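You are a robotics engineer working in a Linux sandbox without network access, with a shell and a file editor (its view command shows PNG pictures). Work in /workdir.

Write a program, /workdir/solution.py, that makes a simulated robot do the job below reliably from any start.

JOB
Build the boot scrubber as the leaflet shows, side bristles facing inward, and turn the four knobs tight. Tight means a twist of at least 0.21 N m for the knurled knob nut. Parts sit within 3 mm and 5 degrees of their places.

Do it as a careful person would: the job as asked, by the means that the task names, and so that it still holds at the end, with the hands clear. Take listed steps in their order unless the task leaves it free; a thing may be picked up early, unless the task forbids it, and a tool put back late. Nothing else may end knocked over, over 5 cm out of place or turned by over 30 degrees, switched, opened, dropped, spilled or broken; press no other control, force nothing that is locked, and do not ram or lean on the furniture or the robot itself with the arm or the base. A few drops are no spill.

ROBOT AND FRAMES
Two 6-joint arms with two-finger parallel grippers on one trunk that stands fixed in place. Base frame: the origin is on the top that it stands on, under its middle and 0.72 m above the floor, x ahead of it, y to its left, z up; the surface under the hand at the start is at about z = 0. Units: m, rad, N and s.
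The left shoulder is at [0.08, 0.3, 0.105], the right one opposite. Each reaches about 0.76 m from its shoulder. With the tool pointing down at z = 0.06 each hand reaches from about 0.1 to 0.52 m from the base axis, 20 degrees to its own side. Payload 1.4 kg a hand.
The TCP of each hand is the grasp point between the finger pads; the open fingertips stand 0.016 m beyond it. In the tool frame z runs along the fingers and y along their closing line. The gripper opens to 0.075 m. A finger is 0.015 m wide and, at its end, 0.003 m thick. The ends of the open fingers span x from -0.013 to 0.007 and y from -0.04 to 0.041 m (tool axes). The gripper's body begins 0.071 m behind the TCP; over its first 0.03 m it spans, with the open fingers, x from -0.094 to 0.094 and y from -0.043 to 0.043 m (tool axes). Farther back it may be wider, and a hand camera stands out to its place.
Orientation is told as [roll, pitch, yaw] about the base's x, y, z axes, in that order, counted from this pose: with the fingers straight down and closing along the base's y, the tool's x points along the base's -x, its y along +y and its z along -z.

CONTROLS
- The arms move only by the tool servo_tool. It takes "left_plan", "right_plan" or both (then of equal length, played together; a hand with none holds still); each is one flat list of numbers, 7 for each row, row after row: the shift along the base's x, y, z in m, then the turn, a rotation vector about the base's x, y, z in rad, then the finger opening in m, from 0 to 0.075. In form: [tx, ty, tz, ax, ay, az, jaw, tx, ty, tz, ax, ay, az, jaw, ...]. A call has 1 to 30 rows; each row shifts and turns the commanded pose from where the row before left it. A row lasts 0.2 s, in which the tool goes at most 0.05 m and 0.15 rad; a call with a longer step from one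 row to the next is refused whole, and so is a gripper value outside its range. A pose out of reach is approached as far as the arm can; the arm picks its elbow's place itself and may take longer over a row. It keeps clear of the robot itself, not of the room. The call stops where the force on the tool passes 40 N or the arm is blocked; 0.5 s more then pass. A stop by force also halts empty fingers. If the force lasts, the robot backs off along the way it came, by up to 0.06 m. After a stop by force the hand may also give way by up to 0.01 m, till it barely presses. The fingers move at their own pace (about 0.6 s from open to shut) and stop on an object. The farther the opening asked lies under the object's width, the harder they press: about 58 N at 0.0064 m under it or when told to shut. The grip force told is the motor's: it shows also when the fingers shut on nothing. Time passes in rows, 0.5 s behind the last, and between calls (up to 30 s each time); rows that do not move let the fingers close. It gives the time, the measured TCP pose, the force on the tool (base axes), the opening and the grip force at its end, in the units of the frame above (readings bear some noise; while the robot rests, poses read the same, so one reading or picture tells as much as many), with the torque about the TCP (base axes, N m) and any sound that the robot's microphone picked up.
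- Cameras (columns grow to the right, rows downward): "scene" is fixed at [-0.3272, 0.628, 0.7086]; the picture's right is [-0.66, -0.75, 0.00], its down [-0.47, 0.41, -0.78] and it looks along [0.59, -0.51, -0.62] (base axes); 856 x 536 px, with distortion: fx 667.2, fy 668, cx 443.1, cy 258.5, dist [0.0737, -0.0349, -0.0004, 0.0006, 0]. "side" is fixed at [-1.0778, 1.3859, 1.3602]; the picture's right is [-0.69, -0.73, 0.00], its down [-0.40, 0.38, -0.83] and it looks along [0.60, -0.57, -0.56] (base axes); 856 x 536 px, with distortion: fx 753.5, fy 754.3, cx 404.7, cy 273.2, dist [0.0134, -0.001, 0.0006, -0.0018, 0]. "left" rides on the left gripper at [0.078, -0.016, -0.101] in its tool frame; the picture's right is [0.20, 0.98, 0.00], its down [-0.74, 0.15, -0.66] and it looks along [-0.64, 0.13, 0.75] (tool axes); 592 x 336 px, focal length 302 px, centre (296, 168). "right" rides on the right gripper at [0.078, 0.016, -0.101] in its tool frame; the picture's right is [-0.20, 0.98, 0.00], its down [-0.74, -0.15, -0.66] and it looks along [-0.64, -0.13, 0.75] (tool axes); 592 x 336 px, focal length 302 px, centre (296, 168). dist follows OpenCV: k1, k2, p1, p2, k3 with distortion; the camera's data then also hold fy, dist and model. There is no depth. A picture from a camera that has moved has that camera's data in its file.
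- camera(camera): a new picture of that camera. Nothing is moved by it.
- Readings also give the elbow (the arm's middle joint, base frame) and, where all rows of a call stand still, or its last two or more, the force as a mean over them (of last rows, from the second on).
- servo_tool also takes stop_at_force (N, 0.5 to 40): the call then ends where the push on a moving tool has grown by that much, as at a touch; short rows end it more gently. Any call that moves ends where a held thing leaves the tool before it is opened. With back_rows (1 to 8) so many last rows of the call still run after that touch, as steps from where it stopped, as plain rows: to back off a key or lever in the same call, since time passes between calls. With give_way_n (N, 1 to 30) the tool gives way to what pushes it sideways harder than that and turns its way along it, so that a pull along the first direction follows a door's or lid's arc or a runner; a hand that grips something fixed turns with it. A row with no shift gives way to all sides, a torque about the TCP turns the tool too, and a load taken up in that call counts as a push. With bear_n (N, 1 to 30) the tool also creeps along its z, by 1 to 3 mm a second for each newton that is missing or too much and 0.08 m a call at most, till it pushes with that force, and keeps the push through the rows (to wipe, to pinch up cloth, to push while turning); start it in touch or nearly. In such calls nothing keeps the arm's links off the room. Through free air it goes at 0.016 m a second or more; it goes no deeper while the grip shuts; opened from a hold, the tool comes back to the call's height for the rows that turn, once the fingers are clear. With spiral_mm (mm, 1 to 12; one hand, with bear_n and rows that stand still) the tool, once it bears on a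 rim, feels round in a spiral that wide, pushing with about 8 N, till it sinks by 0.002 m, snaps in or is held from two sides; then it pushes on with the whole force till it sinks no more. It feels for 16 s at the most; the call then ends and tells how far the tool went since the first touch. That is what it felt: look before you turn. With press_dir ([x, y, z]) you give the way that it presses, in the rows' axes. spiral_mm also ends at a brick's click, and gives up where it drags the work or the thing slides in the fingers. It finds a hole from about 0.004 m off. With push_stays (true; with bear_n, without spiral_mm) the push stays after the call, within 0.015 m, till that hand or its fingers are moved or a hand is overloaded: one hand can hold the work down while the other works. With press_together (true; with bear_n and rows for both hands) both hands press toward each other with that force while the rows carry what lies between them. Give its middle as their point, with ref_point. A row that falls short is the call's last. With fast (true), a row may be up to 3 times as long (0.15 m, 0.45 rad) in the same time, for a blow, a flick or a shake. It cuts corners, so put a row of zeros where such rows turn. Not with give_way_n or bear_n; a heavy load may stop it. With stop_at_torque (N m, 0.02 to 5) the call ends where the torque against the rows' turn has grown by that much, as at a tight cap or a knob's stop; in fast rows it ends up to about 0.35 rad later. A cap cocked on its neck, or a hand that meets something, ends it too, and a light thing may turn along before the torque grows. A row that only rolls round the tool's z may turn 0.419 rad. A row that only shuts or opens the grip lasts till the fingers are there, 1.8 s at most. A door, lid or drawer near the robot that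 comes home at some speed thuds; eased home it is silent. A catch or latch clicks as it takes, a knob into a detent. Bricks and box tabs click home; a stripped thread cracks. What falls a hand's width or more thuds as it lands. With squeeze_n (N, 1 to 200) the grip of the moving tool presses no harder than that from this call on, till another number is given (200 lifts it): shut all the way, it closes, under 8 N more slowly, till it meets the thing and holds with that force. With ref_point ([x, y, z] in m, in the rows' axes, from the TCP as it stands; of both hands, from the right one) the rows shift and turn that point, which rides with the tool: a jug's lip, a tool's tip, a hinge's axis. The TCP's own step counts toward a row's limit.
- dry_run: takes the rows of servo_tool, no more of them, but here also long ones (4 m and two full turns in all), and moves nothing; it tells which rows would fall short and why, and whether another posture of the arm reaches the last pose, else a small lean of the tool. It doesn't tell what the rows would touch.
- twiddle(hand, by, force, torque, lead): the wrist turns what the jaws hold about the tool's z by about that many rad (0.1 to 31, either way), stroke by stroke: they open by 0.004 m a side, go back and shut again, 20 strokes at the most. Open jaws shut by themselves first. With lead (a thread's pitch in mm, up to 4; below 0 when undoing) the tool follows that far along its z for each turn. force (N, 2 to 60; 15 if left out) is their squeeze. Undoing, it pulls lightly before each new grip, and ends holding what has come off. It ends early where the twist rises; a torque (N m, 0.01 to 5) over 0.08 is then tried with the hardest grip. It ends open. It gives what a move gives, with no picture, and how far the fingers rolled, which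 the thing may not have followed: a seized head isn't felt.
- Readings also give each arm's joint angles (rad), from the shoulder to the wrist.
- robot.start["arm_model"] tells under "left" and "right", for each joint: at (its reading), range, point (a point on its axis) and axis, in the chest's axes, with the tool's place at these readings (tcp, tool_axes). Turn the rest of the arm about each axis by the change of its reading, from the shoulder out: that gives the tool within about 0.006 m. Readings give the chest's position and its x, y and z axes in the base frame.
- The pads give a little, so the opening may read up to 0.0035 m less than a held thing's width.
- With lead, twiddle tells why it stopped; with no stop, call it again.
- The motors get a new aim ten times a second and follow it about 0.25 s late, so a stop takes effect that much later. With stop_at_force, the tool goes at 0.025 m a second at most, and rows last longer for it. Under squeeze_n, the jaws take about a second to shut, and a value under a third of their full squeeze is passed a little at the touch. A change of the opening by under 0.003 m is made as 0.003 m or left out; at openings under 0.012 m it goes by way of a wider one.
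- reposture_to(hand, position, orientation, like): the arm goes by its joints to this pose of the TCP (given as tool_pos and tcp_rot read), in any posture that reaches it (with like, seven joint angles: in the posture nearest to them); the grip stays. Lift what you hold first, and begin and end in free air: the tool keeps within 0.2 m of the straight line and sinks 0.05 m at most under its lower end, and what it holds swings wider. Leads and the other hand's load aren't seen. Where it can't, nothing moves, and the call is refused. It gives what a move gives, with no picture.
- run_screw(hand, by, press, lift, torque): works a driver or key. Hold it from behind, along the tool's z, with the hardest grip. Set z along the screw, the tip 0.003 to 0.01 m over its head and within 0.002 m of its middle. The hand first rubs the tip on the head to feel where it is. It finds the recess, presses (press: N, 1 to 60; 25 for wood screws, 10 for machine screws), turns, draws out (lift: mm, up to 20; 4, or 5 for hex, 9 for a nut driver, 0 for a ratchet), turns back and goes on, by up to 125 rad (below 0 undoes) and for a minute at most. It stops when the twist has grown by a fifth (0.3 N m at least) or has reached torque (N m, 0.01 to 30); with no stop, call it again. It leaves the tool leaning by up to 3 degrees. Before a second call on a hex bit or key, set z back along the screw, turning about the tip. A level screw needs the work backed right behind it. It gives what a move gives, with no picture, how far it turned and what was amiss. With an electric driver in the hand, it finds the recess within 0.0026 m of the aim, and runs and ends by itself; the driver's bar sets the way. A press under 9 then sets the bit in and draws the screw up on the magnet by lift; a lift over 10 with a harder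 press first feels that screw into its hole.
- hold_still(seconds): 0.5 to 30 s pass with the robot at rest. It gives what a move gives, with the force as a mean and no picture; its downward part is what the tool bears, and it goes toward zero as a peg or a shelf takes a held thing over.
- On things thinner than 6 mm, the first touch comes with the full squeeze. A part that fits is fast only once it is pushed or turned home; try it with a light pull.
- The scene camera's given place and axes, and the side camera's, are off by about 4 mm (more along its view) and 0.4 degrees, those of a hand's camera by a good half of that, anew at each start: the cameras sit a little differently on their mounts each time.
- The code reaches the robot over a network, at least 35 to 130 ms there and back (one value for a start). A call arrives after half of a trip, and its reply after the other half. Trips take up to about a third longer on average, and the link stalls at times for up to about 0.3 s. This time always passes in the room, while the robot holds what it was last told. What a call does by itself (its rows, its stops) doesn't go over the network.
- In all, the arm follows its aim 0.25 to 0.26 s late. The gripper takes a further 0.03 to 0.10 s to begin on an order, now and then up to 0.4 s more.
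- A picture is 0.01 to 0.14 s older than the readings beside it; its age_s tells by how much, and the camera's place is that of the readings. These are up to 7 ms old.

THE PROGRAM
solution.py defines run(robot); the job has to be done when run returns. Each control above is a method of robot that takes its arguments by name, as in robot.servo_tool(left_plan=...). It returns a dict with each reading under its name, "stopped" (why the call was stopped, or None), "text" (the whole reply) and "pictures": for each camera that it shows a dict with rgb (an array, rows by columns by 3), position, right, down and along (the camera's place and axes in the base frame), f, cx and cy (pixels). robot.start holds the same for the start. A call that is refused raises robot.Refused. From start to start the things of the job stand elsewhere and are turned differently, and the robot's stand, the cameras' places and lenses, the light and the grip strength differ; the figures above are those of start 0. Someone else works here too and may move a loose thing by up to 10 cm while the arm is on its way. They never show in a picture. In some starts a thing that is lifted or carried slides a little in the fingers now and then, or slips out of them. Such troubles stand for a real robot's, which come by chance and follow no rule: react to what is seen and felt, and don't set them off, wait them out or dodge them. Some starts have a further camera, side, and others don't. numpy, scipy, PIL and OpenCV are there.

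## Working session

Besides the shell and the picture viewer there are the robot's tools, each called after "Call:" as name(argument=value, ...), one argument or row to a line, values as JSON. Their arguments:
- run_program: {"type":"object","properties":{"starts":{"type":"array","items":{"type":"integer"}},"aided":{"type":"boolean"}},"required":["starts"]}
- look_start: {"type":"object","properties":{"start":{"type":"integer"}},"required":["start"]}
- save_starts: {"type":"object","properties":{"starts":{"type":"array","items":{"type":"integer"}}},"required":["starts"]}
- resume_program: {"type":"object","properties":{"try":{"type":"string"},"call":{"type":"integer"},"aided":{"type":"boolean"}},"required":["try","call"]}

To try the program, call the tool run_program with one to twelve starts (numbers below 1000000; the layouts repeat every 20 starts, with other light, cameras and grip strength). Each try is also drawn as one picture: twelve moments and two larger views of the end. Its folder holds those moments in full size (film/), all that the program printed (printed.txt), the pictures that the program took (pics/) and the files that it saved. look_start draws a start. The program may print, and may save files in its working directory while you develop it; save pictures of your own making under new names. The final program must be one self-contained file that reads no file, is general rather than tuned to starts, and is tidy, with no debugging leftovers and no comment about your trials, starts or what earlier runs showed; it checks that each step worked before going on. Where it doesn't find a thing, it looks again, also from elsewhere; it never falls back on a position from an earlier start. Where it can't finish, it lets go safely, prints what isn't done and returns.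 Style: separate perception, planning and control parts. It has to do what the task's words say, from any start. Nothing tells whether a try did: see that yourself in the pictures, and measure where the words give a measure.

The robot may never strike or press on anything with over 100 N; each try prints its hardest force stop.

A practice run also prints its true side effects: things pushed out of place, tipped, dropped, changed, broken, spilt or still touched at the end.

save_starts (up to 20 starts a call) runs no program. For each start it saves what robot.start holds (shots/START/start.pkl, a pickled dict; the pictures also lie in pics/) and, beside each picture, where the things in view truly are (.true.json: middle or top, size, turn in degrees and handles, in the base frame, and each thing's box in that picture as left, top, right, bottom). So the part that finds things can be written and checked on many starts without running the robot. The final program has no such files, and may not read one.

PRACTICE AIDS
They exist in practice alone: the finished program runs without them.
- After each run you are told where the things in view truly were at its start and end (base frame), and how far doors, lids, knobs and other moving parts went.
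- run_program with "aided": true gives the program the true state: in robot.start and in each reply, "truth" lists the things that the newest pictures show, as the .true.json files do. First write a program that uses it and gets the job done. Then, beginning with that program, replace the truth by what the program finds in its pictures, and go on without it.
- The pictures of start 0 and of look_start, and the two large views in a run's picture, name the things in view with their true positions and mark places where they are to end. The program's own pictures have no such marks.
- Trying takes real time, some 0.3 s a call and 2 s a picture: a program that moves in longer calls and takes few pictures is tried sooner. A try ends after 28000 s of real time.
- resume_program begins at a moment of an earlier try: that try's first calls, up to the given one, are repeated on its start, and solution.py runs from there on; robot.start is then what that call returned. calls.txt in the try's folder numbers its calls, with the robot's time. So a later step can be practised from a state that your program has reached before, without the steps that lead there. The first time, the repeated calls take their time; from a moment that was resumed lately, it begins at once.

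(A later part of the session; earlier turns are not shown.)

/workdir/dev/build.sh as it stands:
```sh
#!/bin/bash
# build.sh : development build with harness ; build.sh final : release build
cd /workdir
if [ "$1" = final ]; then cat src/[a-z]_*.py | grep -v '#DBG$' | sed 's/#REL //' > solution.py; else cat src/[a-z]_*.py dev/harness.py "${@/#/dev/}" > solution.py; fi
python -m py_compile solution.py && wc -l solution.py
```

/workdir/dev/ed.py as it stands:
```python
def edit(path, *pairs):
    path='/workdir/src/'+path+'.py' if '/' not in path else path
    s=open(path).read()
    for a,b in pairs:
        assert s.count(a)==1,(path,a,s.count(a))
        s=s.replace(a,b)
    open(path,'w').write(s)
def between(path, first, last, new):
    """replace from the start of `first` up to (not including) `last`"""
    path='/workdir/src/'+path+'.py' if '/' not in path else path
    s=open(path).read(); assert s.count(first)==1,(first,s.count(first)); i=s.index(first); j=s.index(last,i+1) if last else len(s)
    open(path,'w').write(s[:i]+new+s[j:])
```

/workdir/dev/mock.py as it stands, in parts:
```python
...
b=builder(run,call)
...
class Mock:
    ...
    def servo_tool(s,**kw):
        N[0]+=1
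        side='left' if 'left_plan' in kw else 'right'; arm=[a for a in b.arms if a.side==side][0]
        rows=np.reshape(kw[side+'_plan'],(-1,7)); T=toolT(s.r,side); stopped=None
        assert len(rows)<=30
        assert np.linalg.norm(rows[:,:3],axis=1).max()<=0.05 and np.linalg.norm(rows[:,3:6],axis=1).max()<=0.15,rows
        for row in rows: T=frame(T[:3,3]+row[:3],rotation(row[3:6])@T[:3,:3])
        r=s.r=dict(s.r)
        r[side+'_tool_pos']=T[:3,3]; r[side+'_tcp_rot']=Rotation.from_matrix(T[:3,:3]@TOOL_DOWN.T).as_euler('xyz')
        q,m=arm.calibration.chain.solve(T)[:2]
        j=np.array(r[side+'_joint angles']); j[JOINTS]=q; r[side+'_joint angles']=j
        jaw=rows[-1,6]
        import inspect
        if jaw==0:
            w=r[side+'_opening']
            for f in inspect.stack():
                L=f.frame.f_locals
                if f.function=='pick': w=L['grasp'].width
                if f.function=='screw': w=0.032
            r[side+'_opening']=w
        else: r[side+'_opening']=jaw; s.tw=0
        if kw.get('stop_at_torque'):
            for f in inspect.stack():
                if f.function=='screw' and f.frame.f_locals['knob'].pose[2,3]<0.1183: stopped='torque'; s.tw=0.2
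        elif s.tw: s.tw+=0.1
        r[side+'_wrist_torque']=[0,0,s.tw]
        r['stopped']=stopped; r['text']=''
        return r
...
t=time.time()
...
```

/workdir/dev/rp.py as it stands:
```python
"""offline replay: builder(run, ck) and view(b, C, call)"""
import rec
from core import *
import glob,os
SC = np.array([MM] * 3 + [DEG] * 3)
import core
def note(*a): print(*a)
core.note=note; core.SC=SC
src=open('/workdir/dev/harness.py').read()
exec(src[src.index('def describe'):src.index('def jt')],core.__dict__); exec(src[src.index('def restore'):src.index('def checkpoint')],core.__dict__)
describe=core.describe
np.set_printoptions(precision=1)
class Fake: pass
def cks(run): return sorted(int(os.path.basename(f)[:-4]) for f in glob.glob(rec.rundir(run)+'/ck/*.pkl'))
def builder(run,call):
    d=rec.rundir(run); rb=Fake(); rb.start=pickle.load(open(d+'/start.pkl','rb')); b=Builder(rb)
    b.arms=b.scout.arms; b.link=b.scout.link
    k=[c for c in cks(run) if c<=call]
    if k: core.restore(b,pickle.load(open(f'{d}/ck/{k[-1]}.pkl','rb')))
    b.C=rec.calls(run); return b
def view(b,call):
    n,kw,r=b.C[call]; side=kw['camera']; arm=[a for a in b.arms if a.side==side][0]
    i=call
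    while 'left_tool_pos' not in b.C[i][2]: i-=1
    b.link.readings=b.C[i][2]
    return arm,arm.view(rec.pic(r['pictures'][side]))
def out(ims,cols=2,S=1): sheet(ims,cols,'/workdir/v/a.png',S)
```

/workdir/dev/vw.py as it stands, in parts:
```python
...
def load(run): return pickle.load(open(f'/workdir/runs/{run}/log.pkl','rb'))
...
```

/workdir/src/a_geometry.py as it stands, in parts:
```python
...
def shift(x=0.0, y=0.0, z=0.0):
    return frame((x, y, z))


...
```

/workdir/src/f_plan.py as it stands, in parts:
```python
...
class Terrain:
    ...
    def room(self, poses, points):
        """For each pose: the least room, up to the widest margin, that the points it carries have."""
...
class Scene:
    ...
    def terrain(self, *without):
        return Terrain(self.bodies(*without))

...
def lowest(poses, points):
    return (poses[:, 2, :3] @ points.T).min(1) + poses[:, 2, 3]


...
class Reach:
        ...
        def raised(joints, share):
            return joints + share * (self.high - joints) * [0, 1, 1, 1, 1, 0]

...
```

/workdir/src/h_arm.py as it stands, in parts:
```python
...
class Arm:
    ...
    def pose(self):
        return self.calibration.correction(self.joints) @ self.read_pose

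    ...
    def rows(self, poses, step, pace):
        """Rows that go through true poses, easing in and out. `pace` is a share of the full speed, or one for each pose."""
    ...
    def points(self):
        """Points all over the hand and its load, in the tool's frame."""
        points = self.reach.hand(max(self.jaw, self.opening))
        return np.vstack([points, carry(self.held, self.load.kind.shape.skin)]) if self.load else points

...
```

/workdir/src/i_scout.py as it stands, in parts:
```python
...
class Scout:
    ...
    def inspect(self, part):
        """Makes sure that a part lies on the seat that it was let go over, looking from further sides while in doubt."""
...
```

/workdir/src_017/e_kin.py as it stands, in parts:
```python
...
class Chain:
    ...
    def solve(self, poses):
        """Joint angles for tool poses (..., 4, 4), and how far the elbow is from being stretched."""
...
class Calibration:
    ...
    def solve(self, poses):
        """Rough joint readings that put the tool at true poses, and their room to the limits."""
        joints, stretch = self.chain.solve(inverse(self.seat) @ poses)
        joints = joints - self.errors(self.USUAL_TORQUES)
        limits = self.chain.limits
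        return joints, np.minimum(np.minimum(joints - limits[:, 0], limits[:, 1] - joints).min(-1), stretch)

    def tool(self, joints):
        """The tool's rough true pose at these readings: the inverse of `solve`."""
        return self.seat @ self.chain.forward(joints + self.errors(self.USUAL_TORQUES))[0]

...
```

```bash
cd /workdir && cat src/f_plan.py; sed -n 60,112p src/e_kin.py
```

```text
# =============================================================================
# Planning: free room, routes and places to look from
# =============================================================================

STAGE_EDGE = 0.155      # the bench nearer than this is bare, and parts can be set down on it


class Terrain:
    """The heights of bodies over the bench. What is free stays free when it rises."""

    CELL = 2 * MM
    LOW, HIGH = np.array([-0.25, -0.75]), np.array([0.7, 0.75])
    MARGINS = np.array([0, 2, 4, 6, 10, 14, 20, 30]) * MM

    def __init__(self, bodies):
        self.size = np.round((self.HIGH - self.LOW) / self.CELL).astype(int)
        heights = np.full(self.size, -1, np.float32)
        for shape, pose in bodies:
            for solid in shape.bodies:
                cells = np.clip((carry(pose, solid.corners)[:, :2] - self.LOW) / self.CELL, 0, self.size - 1).astype(int)
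                window = tuple(slice(low, high + 1) for low, high in zip(cells.min(0), cells.max(0)))
                x, y = (low + (index[..., None] + 0.5) * self.CELL for low, index in zip(self.LOW, np.ogrid[window]))
                a, b, c, d = (solid.planes @ inverse(pose)).T
                c = np.where(np.abs(c) < 1e-6, 1e-6, c)
                levels = -(a * x + b * y + d) / c
                top, bottom = levels[..., c > 0].min(-1), levels[..., c < 0].max(-1)
                heights[window] = np.maximum(heights[window], np.where(top > bottom, top, -1))
        kernels = itertools.cycle([cv2.getStructuringElement(kind, (3, 3)) for kind in (cv2.MORPH_RECT, cv2.MORPH_CROSS)])
        self.maps = [heights]
        for width in np.diff(self.MARGINS):
            for _ in range(round(width / self.CELL)):
                heights = cv2.dilate(heights, next(kernels))
            self.maps.append(heights)
        self.maps = np.reshape(self.maps, (len(self.maps), -1))

    def room(self, poses, points):
        """For each pose: the least room, up to the widest margin, that the points it carries have."""
        rooms = np.full(len(poses), self.MARGINS[-1])
        for first in range(0, len(poses), 200):
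            x, y, z = carry_all(poses[first:first + 200], points).transpose(1, 0, 2)
            rows, columns = (np.clip(((place - np.float32(low)) / self.CELL).astype(np.int32), 0, size - 1)
                             for place, low, size in zip((x, y), self.LOW, self.size))
            cells = rows * self.size[1] + columns
            near = np.nonzero(z - self.maps[-1][cells] < self.MARGINS[-1])
            spare = np.minimum(z[near] - self.maps[:, cells[near]], self.MARGINS[:, None]).max(0)
            np.minimum.at(rooms, first + near[0], spare)
        return rooms


class Scene:
    """What is known of the things on the bench."""

    def __init__(self, feet):
        self.fixtures = [(MAST, np.eye(4)), (WALLS, np.eye(4)), *[(ARM_FOOT, shift(*foot[:2])) for foot in feet]]
        self.base, self.leaflet = None, None
        self.parts = []
        self.vacant = []        # places (x, y) on the boards from which big parts have been taken
        self.phantoms = []      # bodies of parts that a closer look didn't show

    @property
    def marks(self):
        """Points along the edges of the base."""
        return carry(self.base, BASE.points[::12])

    def bodies(self, *without):
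        standing = [(BASE, self.base), (LEAFLET, self.leaflet)] if self.base is not None else []
        return self.fixtures + standing + [part.body for part in self.parts if part not in without]

    def terrain(self, *without):
        return Terrain(self.bodies(*without))

    def move_base(self, pose):
        for part in self.parts:
            if part.fitted:
                part.pose = pose @ inverse(self.base) @ part.pose
        self.base = pose

    def vacate(self, place):
        if all(np.linalg.norm(place - other) > 0.03 for other in self.vacant):
            self.vacant.append(place)

    def loose(self, kind):
        return [part for part in self.parts if part.kind is kind and not part.fitted]

    def fitted(self, *kinds):
        return [part for part in self.parts if part.kind in kinds and part.fitted]

    def astray(self, part):
        """Whether a loose part lies on the scrubber or on the stage, where it is in the way."""
        return part.middle[0] < STAGE_EDGE or (np.abs(carry(inverse(self.base), part.middle)[:2]) < BASE.box.max(0)[:2]).all()

    def open_seats(self, kind):
        taken = [part.middle for part in self.fitted(kind)]
        seats = [self.base @ seat for seat in kind.seats]
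        return [seat for seat in seats if all(np.linalg.norm(carry(seat, kind.shape.middle) - at) > 0.02 for at in taken)]

    def missing(self):
        counts = {kind: len(kind.seats) - sum(part.kind is kind for part in self.parts) for kind in KINDS}
        return {kind: count for kind, count in counts.items() if count > 0}


def lowest(poses, points):
    return (poses[:, 2, :3] @ points.T).min(1) + poses[:, 2, 3]


def drawn_back(tools, distance):
    """Tool poses moved as nearly upward as the plane of the pads allows."""
    closing, moved = tools[..., :3, 1], tools.copy()
    moved[..., :3, 3] += distance * unit(UP - closing[..., 2:] * closing)
    return moved


class Reach:
    """Where one arm can put its hand, and how it gets there."""

    PACE = np.array([0.12, 0.12, 0.12, 0.14, 0.14, 0.14])     # rad of each joint in a row
    CRUISING_HEIGHT = 0.045

    def __init__(self, calibration, mount, view):
        """`mount` is the camera's pose in the tool's frame, and `view` one of its views with the fingers open."""
        self.calibration, self.mount, self.view = calibration, mount, view
        self.clear = cv2.erode(view.clear, np.ones((21, 21)), borderValue=0)
        self.body = np.vstack([PALM.skin[PALM.skin[:, 2] > -0.135], WRIST.bodies[0].skin(18 * MM), carry(mount, CAMERA.skin)])
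        self.corners = np.vstack([PALM.corners, WRIST.corners, carry(mount, CAMERA.corners)])
        self.high = calibration.solve(shift(0.25, 0, 0.2) @ frame(calibration.chain.foot) @ turn(Y_AXIS, -25 * DEG)
                                      @ frame(axes=TOOL_DOWN))[0]
        self.random = np.random.default_rng(0)
        self.lookouts = self.scatter(50000)

    def hand(self, opening):
        """Points all over the hand, in the tool's frame."""
        return np.vstack([self.body, *[carry(pose, shape.skin) for shape, pose in fingers(np.eye(4), opening)]])

    def scatter(self, count):
        """Those of so many random poses, well above the bench, that the tool reaches with ease."""
        bearing, radius, height, yaw, lean, towards = self.random.uniform(
            (-1.4, 0.12, 0.09, -np.pi, 0, -np.pi), (1.4, 0.52, 0.3, np.pi, 1.0, np.pi), (count, 6)).T
        poses = np.tile(np.eye(4), (count, 1, 1))
        leaning = Rotation.from_rotvec(lean[:, None] * np.c_[np.cos(towards), np.sin(towards), 0 * lean])
        poses[:, :3, :3] = (leaning * Rotation.from_rotvec(yaw[:, None] * UP)).as_matrix() @ TOOL_DOWN
        poses[:, :2, 3] = self.calibration.chain.foot[:2] + radius[:, None] * np.c_[np.cos(bearing), np.sin(bearing)]
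        poses[:, 2, 3] = height
        return poses[(self.calibration.solve(poses)[1] > 0.25) & (lowest(poses, self.corners) > 0.1)]

    def effort(self, start, ends):
        """About how many rows it takes from one set of joint angles to others."""
        return np.abs((ends - start) / self.PACE).max(-1)

    def strain(self, tools, opening, terrain, floor=0.0, slack=4 * MM):
        """What it costs to have the hand at each pose: infinitely much where it can't be there."""
        tips = np.vstack([carry(pose, shape.corners) for shape, pose in fingers(np.eye(4), opening)])
        able = np.flatnonzero((lowest(tools, tips) > floor) & (lowest(tools, self.corners) > floor + 6 * MM))
        ease = self.calibration.solve(tools[able])[1]
        able, ease, points = able[ease > 0.04], ease[ease > 0.04], self.hand(opening)
        room = terrain.room(tools[able], points[::7])
        close = (room > 0) & (room < terrain.MARGINS[-1])
        room[close] = terrain.room(tools[able[close]], points)
        costs = np.full(len(tools), np.inf)
        costs[able] = np.where(room > 1.5 * MM, 6 * np.exp(-room / slack) + 2 * np.exp(-ease / 0.07), np.inf)
        return costs + 2 * np.maximum(np.linalg.norm(tools[:, :2, 3] - self.calibration.chain.foot[:2], axis=1) - 0.35, 0)

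    def hover(self, tool, least, most):
        """The tool drawn back from what it straddles by as much as it reaches with ease."""
        poses = np.array([drawn_back(tool, distance) for distance in np.linspace(most, least, 8)])
        return poses[np.argmax(np.minimum(self.calibration.solve(poses)[1], 0.15))]

    def above(self, tool, points, terrain):
        """The tool raised till the points on the hand are clear of everything, or as nearly as it reaches."""
        poses = np.array([shift(z=height) @ tool for height in np.arange(0, 0.16, 0.004)])
        poses = poses[:1 + np.cumprod(self.calibration.solve(poses[1:])[1] > 0).sum()]
        return poses[np.argmax(np.minimum(terrain.room(poses, points), 0.0139))]

    def route(self, start, goal, points, terrain, margin=0.02):
        """Tool poses that lead from joint angles to a pose, keeping the points on the hand clear; None if none do."""
        end = self.calibration.solve(goal)[0]

        def raised(joints, share):
            return joints + share * (self.high - joints) * [0, 1, 1, 1, 1, 0]

        def rooms(path):
            poses = np.array([self.calibration.tool(joints) for joints in path])
            return poses, np.array([terrain.room(poses, points), lowest(poses, points) - self.CRUISING_HEIGHT])

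        def length(stops):
            return sum(self.effort(a, b) + 0.01 * np.abs(b - a).sum() for a, b in zip(stops, stops[1:]))

        shares = (0, 0.25, 0.5, 1)
        options = [[start, raised(start, a), raised(end, b), end] for a in shares for b in shares]
        for first, second in self.calibration.solve(self.random.choice(self.lookouts, (60, 2)))[0]:
            options += [[start, first, end], [start, raised(start, 0.5), second, raised(end, 0.5), end]]
        at_ends = rooms([start, end])[1] - 0.003
        best, least_want = None, margin - 0.006
        for stops in sorted(options[:16], key=length) + sorted(options[16:], key=length):
            path = np.vstack([np.linspace(a, b, int(1.5 * self.effort(a, b)) + 2)[1:] for a, b in zip(stops, stops[1:])])
            poses, room = rooms(path)
            away = np.array([self.effort(start, path), self.effort(end, path)])
            needed = np.minimum(margin, (at_ends[..., None] + 0.002 * away).min(1))
            want = (needed - room).max()
            if want < least_want and (room >= np.minimum(needed, 0.004)).all():
                best, least_want = [*poses[:-1], goal], want
            if least_want <= 0:
                break
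        return best

    def sights(self, tools, points):
        """How well the camera shows each point when the tool is at each pose."""
        cameras = tools @ self.mount
        x, y, depth = carry_all(np.linalg.inv(cameras), points).transpose(1, 0, 2)
        pixels = self.view.centre + self.view.focal * np.stack([x, y], -1) / np.maximum(depth, 1e-3)[..., None]
        distance = np.sqrt(x ** 2 + y ** 2 + depth ** 2)
        steepness = (cameras[:, 2, 3, None] - points[:, 2]) / distance
        quality = np.clip(steepness * 2.5 - 1.1, 0, 1) * np.clip(1.9 - distance / 0.28, 0, 1)
        return sample(self.clear, np.clip(pixels, -9, 999)) * quality

    def best_lookouts(self, merits, terrain, margin, count=1):
        """The indices of the best lookouts that have room."""
        order = np.argsort(-merits)[:300]
        return order[terrain.room(self.lookouts[order], self.hand(OPEN)) >= margin][:count]



    MEAN = np.r_[np.zeros(6), np.array([0.06, 0.11, 0.1]) * DEG, np.zeros(12)]
    DEVIATION = np.sqrt(np.r_[np.square(np.array([1.5, 0.8, 1, 2.5, 2.5, 2.5, 0.04, 0.06, 0.15]) * DEG),
                              np.diag(spread((20, 20, 6), (0.5, 0.9, 0.1))), np.diag(spread((1.5, 1.5, 2.5), 0.25))])
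    WEIGHTS = ((2, 10.0), (3, 8.0), (4, 5.0))      # N, at these joints
    HAND_WEIGHT = 9.0
    USUAL_TORQUES = np.array([6, 5, 0.5])
    PLAY = np.array([0.11, 0.04, 0.04, 0.05, 0.07, 0.08]) * DEG     # of the joints
    JITTER = spread(0.15, 0.03)                                     # of the camera's readings

    def __init__(self, chain):
        self.chain = chain
        self.forget()

    def forget(self):
        self.values, self.covariance = self.MEAN.copy(), np.diag(self.DEVIATION ** 2)
        self.sightings = []     # (joints, camera as read, base in the camera's frame, its covariance)

    @property
    def seat(self):
        return frame(self.chain.foot) @ from_twist(self.values[9:15]) @ frame(-self.chain.foot)

    @property
    def yaw(self):
        """By how much the whole arm is turned against its readings."""
        return self.values[14] + self.values[0] * self.chain.axes[0, 2]

    def torques(self, joints):
        """The torques of gravity on the pitch joints."""
        tool, points, axes = self.chain.forward(joints)
        weights = [(points[j], j, weight) for j, weight in self.WEIGHTS]
        weights.append((tool[:3, 3] - 0.11 * tool[:3, 2], 5, self.HAND_WEIGHT))
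        moments = [sum(weight * (place - points[j]) for place, at, weight in weights if at > j) for j in (1, 2, 3)]
        return (np.cross(moments, -UP) * axes[1:4]).sum(1)

    def errors(self, torques):
        return self.values[:6] + np.r_[0, self.values[6:9] * torques, 0, 0]

    def correction(self, joints):
        """The motion that takes the read pose of anything on the hand to its true pose."""
        true = self.chain.forward(joints + self.errors(self.torques(joints)))[0]
        return self.seat @ true @ inverse(self.chain.forward(joints)[0])

    def solve(self, poses):
        """Rough joint readings that put the tool at true poses, and their room to the limits."""
        joints, stretch = self.chain.solve(inverse(self.seat) @ poses)
        joints = joints - self.errors(self.USUAL_TORQUES)
        limits = self.chain.limits
        return joints, np.minimum(np.minimum(joints - limits[:, 0], limits[:, 1] - joints).min(-1), stretch)

    def tool(self, joints):
        """The tool's rough true pose at these readings: the inverse of `solve`."""
        return self.seat @ self.chain.forward(joints + self.errors(self.USUAL_TORQUES))[0]
```

```bash
cd /workdir/dev && cat >> mock.py <<'EOF'
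if len(sys.argv)>3:
    arm=b.arms[0]; print(arm.joints, arm.load and arm.load.kind.name, arm.pose, arm.calibration.solve(arm.pose))
    T=b.scene.terrain(arm.load); P=arm.points()
    print('room',T.room(arm.pose[None],P),'lowest',lowest(arm.pose[None],P))
    print([ (h,T.room((shift(z=h)@arm.pose)[None],P)[0], arm.calibration.solve(shift(z=h)@arm.pose)[1]) for h in (0,.004,.02,.05)])
    print('all', b.scene.terrain().room(arm.pose[None],P))
    for s in (0,.1,.25,.5,1):
        q=arm.joints+s*(arm.reach.high-arm.joints)*[0,1,1,1,1,0]; t=arm.calibration.tool(q); print(s,t[:3,3],T.room(t[None],P),lowest(t[None],P))
    for p in b.scene.parts: print(describe(p))
EOF
sed -i 's/^np.set_printoptions(precision=1)/np.set_printoptions(precision=3)/' rp.py; python mock.py 017_start9 1035 x 2>&1 | tail -42; grep -n "TO \|PICK" /tmp/mock.log | tail
```

```text
Giving up: no further red sole brush was found. Not done: 1 x red sole brush to fit, 2 x scraper bar to fit, 4 x sleeve to fit, 2 x blue side brush to fit, 2 x yellow side brush to fit, 4 x knob to fit, 4 x knob to turn tight.
calls 179 time 231.62367343902588
[-0.444 -0.174  1.405  1.46   1.581  0.002] None [[-0.799 -0.442  0.408  0.289]
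 [-0.392  0.897  0.204  0.41 ]
 [-0.456  0.003 -0.89   0.27 ]
 [ 0.     0.     0.     1.   ]] (array([-0.444, -0.175,  1.405,  1.46 ,  1.581,  0.002]), np.float64(0.07634216315399045))
room [0.03] lowest [0.252]
[(0, np.float64(0.03), np.float64(0.07634216315399045)), (0.004, np.float64(0.03), np.float64(0.0592722753683137)), (0.02, np.float64(0.03), np.float64(-0.011665265687534232)), (0.05, np.float64(0.03), np.float64(-0.1628234783280782))]
all [0.03]
0 [0.289 0.41  0.27 ] [0.03] [0.252]
0.1 [0.289 0.41  0.27 ] [0.03] [0.252]
0.25 [0.289 0.41  0.27 ] [0.03] [0.252]
0.5 [0.29  0.409 0.27 ] [0.03] [0.252]
1 [0.29  0.409 0.27 ] [0.03] [0.252]
yellow side brush [ 285.483 -284.245   25.209] yaw 180 tilt 0
blue side brush [ 285.734 -120.682   23.664] yaw -180 tilt 8
sleeve [492.852 466.016  24.198] yaw 0 tilt 0
red sole brush [329.804 108.616  30.   ] yaw 0 tilt 0
red sole brush [329.973   8.616  30.   ] yaw 0 tilt 0
blue side brush [ 285.579 -201.607   27.64 ] yaw -0 tilt 9
sleeve [489.509 410.051  24.763] yaw -1 tilt 0
scraper bar [285.195 434.249  25.365] yaw -0 tilt 0
yellow side brush [ 295.108 -443.867   23.641] yaw 115 tilt 3
scraper bar [266.81  524.491  26.905] yaw 153 tilt 7
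knob [ 398.134 -370.848   21.501] yaw 4 tilt 0
knob [ 451.902 -131.211   20.496] yaw 0 tilt 0
sleeve [435.929 252.729  22.183] yaw -0 tilt 0
knob [ 451.57  -202.111   21.869] yaw 0 tilt 0
sleeve [385.744 370.91   23.211] yaw -1 tilt 0
knob [ 434.569 -288.516   21.437] yaw 42 tilt 0
```

```bash
cd /workdir/dev && K=$(ls ../runs/017_start9/ck | sed 's/.pkl//' | sort -n | sed -n 2p); echo $K; python mock.py 017_start9 $K x 2>&1 | tail -32; grep -n "TO \|PICK" /tmp/mock.log | tail
```

```text
74
the left arm has no free way; trying again
The hands couldn't be taken clear: the left arm has no free way.
calls 266 time 40.690184354782104
[ 1.469 -0.373  2.246  1.291  1.343 -1.683] yellow side brush [[ 0.978 -0.    -0.208  0.086]
 [ 0.    -1.     0.     0.125]
 [-0.208 -0.    -0.978  0.086]
 [ 0.     0.     0.     1.   ]] (array([ 1.469, -0.375,  2.247,  1.29 ,  1.343, -1.683]), np.float64(0.2458973590306397))
room [0.03] lowest [0.059]
[(0, np.float64(0.03), np.float64(0.2458973590306397)), (0.004, np.float64(0.03), np.float64(0.2295164030869723)), (0.02, np.float64(0.03), np.float64(0.16510476081638115)), (0.05, np.float64(0.03), np.float64(0.048094591453636815))]
all [-0.032]
0 [0.087 0.125 0.086] [0.03] [0.059]
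0.1 [0.092 0.108 0.104] [0.03] [0.073]
0.25 [0.1   0.085 0.133] [0.01] [0.097]
0.5 [0.112 0.052 0.183] [-0.093] [0.138]
1 [0.134 0.008 0.286] [0.014] [0.228]
yellow side brush [ 285.483 -284.245   25.209] yaw 180 tilt 0
blue side brush [330.619 144.496  70.5  ] yaw 180 tilt 0
red sole brush [330.561  58.496  30.   ] yaw -0 tilt 0
sleeve [415.492 -41.562  42.05 ] yaw -165 tilt 0
red sole brush [330.595 108.496  30.   ] yaw -0 tilt 0
red sole brush [330.526   8.496  30.   ] yaw -0 tilt 0
blue side brush [330.502 -27.504  70.5  ] yaw -0 tilt 0
sleeve [415.629 158.438  42.05 ] yaw -45 tilt 0
scraper bar [245.561  58.554  40.   ] yaw -90 tilt 0
yellow side brush [ 44.948 124.998  74.987] yaw -0 tilt 0
scraper bar [415.561  58.438  40.   ] yaw -90 tilt 0
knob [ 398.134 -370.848   21.501] yaw 4 tilt 0
knob [ 451.902 -131.211   20.496] yaw 0 tilt 0
sleeve [245.492 -41.446  42.05 ] yaw 180 tilt 0
knob [ 451.57  -202.111   21.869] yaw 0 tilt 0
sleeve [245.629 158.554  42.05 ] yaw -75 tilt 0
knob [ 434.569 -288.516   21.437] yaw 42 tilt 0
179:161 PICK left sleeve [492.852 466.016  24.198] yaw 0 tilt 0 grasp 1 cost 2.4 0.5
186:169 TO True [415.492 -41.562  40.   ] 1.9
204:186 PICK right blue side brush [ 285.579 -201.607   27.64 ] yaw -0 tilt 9 grasp 18 cost 2.0 1.7
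215:194 TO True [330.492 -41.504  54.5  ] 0.3
233:209 PICK left blue side brush [ 285.734 -120.682   23.664] yaw -180 tilt 8 grasp 33 cost 1.5 1.0
240:217 TO True [330.629 158.496  54.5  ] 0.4
258:232 PICK right yellow side brush [ 295.108 -443.867   23.641] yaw 115 tilt 3 grasp 38 cost 3.8 0.1
265:240 TO False [ 45. 111.   0.] 3.7
270:249 PICK left yellow side brush [ 44.948 124.975  14.984] yaw -0 tilt 0 grasp 38 cost 0.3 0.1
277:258 TO True [330.629 158.496  86.5  ] 0.2
```

```bash
cd /workdir/dev && cat > ed1.py <<'EOF'
from ed import *
edit('f_plan',
("""        def rooms(path):
""","""        def lifted(joints, height):
            higher, ease = self.calibration.solve(shift(z=height) @ self.calibration.tool(joints))
            return higher if ease > 0 or height < 0.01 else lifted(joints, height - 0.01)

        def rooms(path):
"""),
("""        for first, second in self.calibration.solve(self.random.choice(self.lookouts, (60, 2)))[0]:
            options += [[start, first, end], [start, raised(start, 0.5), second, raised(end, 0.5), end]]
""","""        leaving, arriving = lifted(start, 0.06), lifted(end, 0.06)
        for far in self.calibration.solve(self.random.choice(self.lookouts, 60))[0]:
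            along, aside = self.random.uniform(0, 1, (2, 6))
            near = start + along * (end - start)
            options += [[start, far, end], [start, raised(start, 0.5), far, raised(end, 0.5), end],
                        [start, leaving, near + aside[1] * (far - near) * [aside[0] / 2, 1, 1, 1, 1, aside[5] / 2], arriving, end]]
"""))
EOF
python ed1.py; python mock.py 017_start9 74 2>&1 | tail -12; grep -n "TO \|PICK\|SETB" /tmp/mock.log | tail -22; grep -A3 -n "TO True .330.629 158.496  86.5" /tmp/mock.log
```

```text
the knob doesn't take the thread; trying again
the knob doesn't take the thread; trying again
the knob doesn't take the thread; trying again
the knob doesn't take the thread; trying again
the knob doesn't take the thread; trying again
the knob doesn't take the thread; trying again
the knob doesn't take the thread; trying again
the knob doesn't take the thread; trying again
the knob doesn't take the thread; trying again
the knob doesn't take the thread; trying again
Giving up: trying again doesn't help. Not done: 4 x knob to fit, 4 x knob to turn tight.
calls 948 time 136.63440370559692
627:620 SETBACK the knob doesn't take the thread
633:630 PICK left knob [119.945 -80.021  11.728] yaw 90 tilt 0 grasp 5 cost 4.4 0.1
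640:638 TO True [245.629 158.554 128.4  ] 0.3
671:666 SETBACK the knob doesn't take the thread
676:675 PICK left knob [120.05   80.032  11.748] yaw -45 tilt 0 grasp 6 cost 4.8 0.1
683:683 TO True [245.629 158.554 128.4  ] 0.2
714:711 SETBACK the knob doesn't take the thread
719:720 PICK left knob [120.049  80.032  11.764] yaw -30 tilt 0 grasp 7 cost 5.4 0.3
726:728 TO True [245.629 158.554 128.4  ] 0.7
757:756 SETBACK the knob doesn't take the thread
763:766 PICK right knob [ 434.569 -288.516   21.437] yaw 42 tilt 0 grasp 7 cost 1.3 0.3
771:774 TO True [245.492 -41.446 128.4  ] 0.5
802:802 SETBACK the knob doesn't take the thread
807:811 PICK right knob [119.941 -80.01   11.736] yaw 135 tilt 0 grasp 6 cost 1.7 0.1
814:819 TO True [245.492 -41.446 128.4  ] 0.1
845:847 SETBACK the knob doesn't take the thread
850:856 PICK right knob [119.942 -80.016  11.733] yaw 135 tilt 0 grasp 5 cost 2.4 0.0
857:864 TO True [245.492 -41.446 128.4  ] 0.3
888:892 SETBACK the knob doesn't take the thread
894:902 PICK left knob [119.945 -80.021  11.728] yaw 90 tilt 0 grasp 5 cost 2.9 0.1
901:910 TO True [245.629 158.554 128.4  ] 0.3
932:938 SETBACK the knob doesn't take the thread
277:259 TO True [330.629 158.496  86.5  ] 0.2
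278-259 travel left [289.111 144.524 176.368] 31
279-262   load yellow side brush 1.0 0.91 150 [ 0. -0.  0.  0.  0. -0.]
280-262    base 0.91 450 [0. 0. 0. 0. 0. 0.] 0.0
```

```bash
cd /workdir/dev && python - <<'EOF'
s=open('mock.py').read()
s=s.replace("        for row in rows: T=","        import inspect\n        if any(f.function=='start_knob' for f in inspect.stack()[:6]) and 0.012<rows[:,2].sum()<0.014: rows=rows*[0,0,0,0,0,0,1]\n        for row in rows: T=")
open('mock.py','w').write(s)
EOF
python mock.py 017_start9 74 2>&1 | tail -12; grep -n "TO \|PICK\|SETB\|stroke\|TIGHT" /tmp/mock.log | tail -32; tail -22 /tmp/mock.log | cut -c1-150
```

```text
Giving up: trying again doesn't help. Not done: 3 x knob to turn tight.
calls 1140 time 56.24327349662781
759:968 stroke right [415.492 -41.562 116.394] 7 -255 135
768:978 TIGHTENED 102 True
769:978 stroke right [245.492 -41.446 115.887] 5 -225 158
778:988 TIGHTENED 102 True
780:989 stroke left [415.629 158.438 115.953] 6 -307 150
789:999 TIGHTENED 101 True
790:999 stroke left [245.629 158.554 116.153] 4 -278 240
799:1009 TIGHTENED 101 True
802:1011 stroke right [415.492 -41.562 116.039] 7 -255 135
811:1021 TIGHTENED 102 True
812:1021 stroke right [245.492 -41.446 115.534] 5 -225 158
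821:1031 TIGHTENED 102 True
823:1032 stroke left [415.629 158.438 115.602] 6 -307 150
832:1042 TIGHTENED 101 True
833:1042 stroke left [245.629 158.554 115.8  ] 4 -278 240
842:1052 TIGHTENED 101 True
845:1054 stroke right [415.492 -41.562 115.684] 7 -255 135
854:1064 TIGHTENED 102 True
855:1064 stroke right [245.492 -41.446 115.181] 5 -225 158
864:1074 TIGHTENED 102 True
866:1075 stroke left [415.629 158.438 115.251] 6 -307 150
875:1085 TIGHTENED 101 True
876:1085 stroke left [245.629 158.554 115.448] 4 -278 240
885:1095 TIGHTENED 101 True
888:1097 stroke right [415.492 -41.562 115.329] 7 -255 135
897:1107 TIGHTENED 102 True
898:1107 stroke right [245.492 -41.446 114.828] 5 -225 158
907:1117 TIGHTENED 102 True
909:1118 stroke left [415.629 158.438 114.9  ] 6 -307 150
918:1128 TIGHTENED 101 True
919:1128 stroke left [245.629 158.554 115.095] 4 -278 240
928:1138 TIGHTENED 101 True
1118 travel left [413.828 156.091 159.245] 17
1120    base 0.91 750 [0. 0. 0. 0. 0. 0.] 0.0
1120 knob 0.91 150 counted 114.9 miss [0. 0. 0.]
1123   lean 0.2 lag [0. 0. 0.] yaw 136.0 [-0.9 -1.2 -1.9] 
1124   lean 0.3 lag [0.006 0.001 0.006] yaw 133.9 [-0.9 -1.2 -1.9] 
1125   lean 0.4 lag [0.006 0.001 0.005] yaw 132.3 [-0.9 -1.2 -1.9] 
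1126   lean 0.5 lag [0.006 0.001 0.005] yaw 131.4 [-0.9 -1.2 -1.9] 
1126 turn 0 torque 101 twist 0.2 off [ 0.038  0.142 -0.366] [-0.9 -1.2 -1.9] tight
1128 TIGHTENED 101 True
1128 stroke left [245.629 158.554 115.095] 4 -278 240
1128 travel left [245.629 158.554 160.095] 29
1130    base 0.91 750 [0. 0. 0. 0. 0. 0.] 0.0
1130 knob 0.91 150 counted 115.1 miss [0. 0. 0.]
1133   lean 0.2 lag [0. 0. 0.] yaw 165.7 [-0.9 -1.2 -1.9] 
1134   lean 0.3 lag [ 0.004 -0.002  0.004] yaw 163.5 [-0.9 -1.2 -1.9] 
1135   lean 0.4 lag [ 0.004 -0.002  0.004] yaw 161.9 [-0.9 -1.2 -1.9] 
1136   lean 0.5 lag [ 0.004 -0.002  0.004] yaw 161.0 [-0.9 -1.2 -1.9] 
1136 turn 0 torque 101 twist 0.2 off [ 0.056  0.103 -0.338] [-0.9 -1.2 -1.9] tight
1138 TIGHTENED 101 True
1138 FAILURE trying again doesn't help
1138 rise left 12.00000000000001
1139 travel left [289.202 410.086 269.916] 15
```

```bash
cd /workdir && rm -f dev/STOP && bash dev/build.sh
```

```text
2366 solution.py
```

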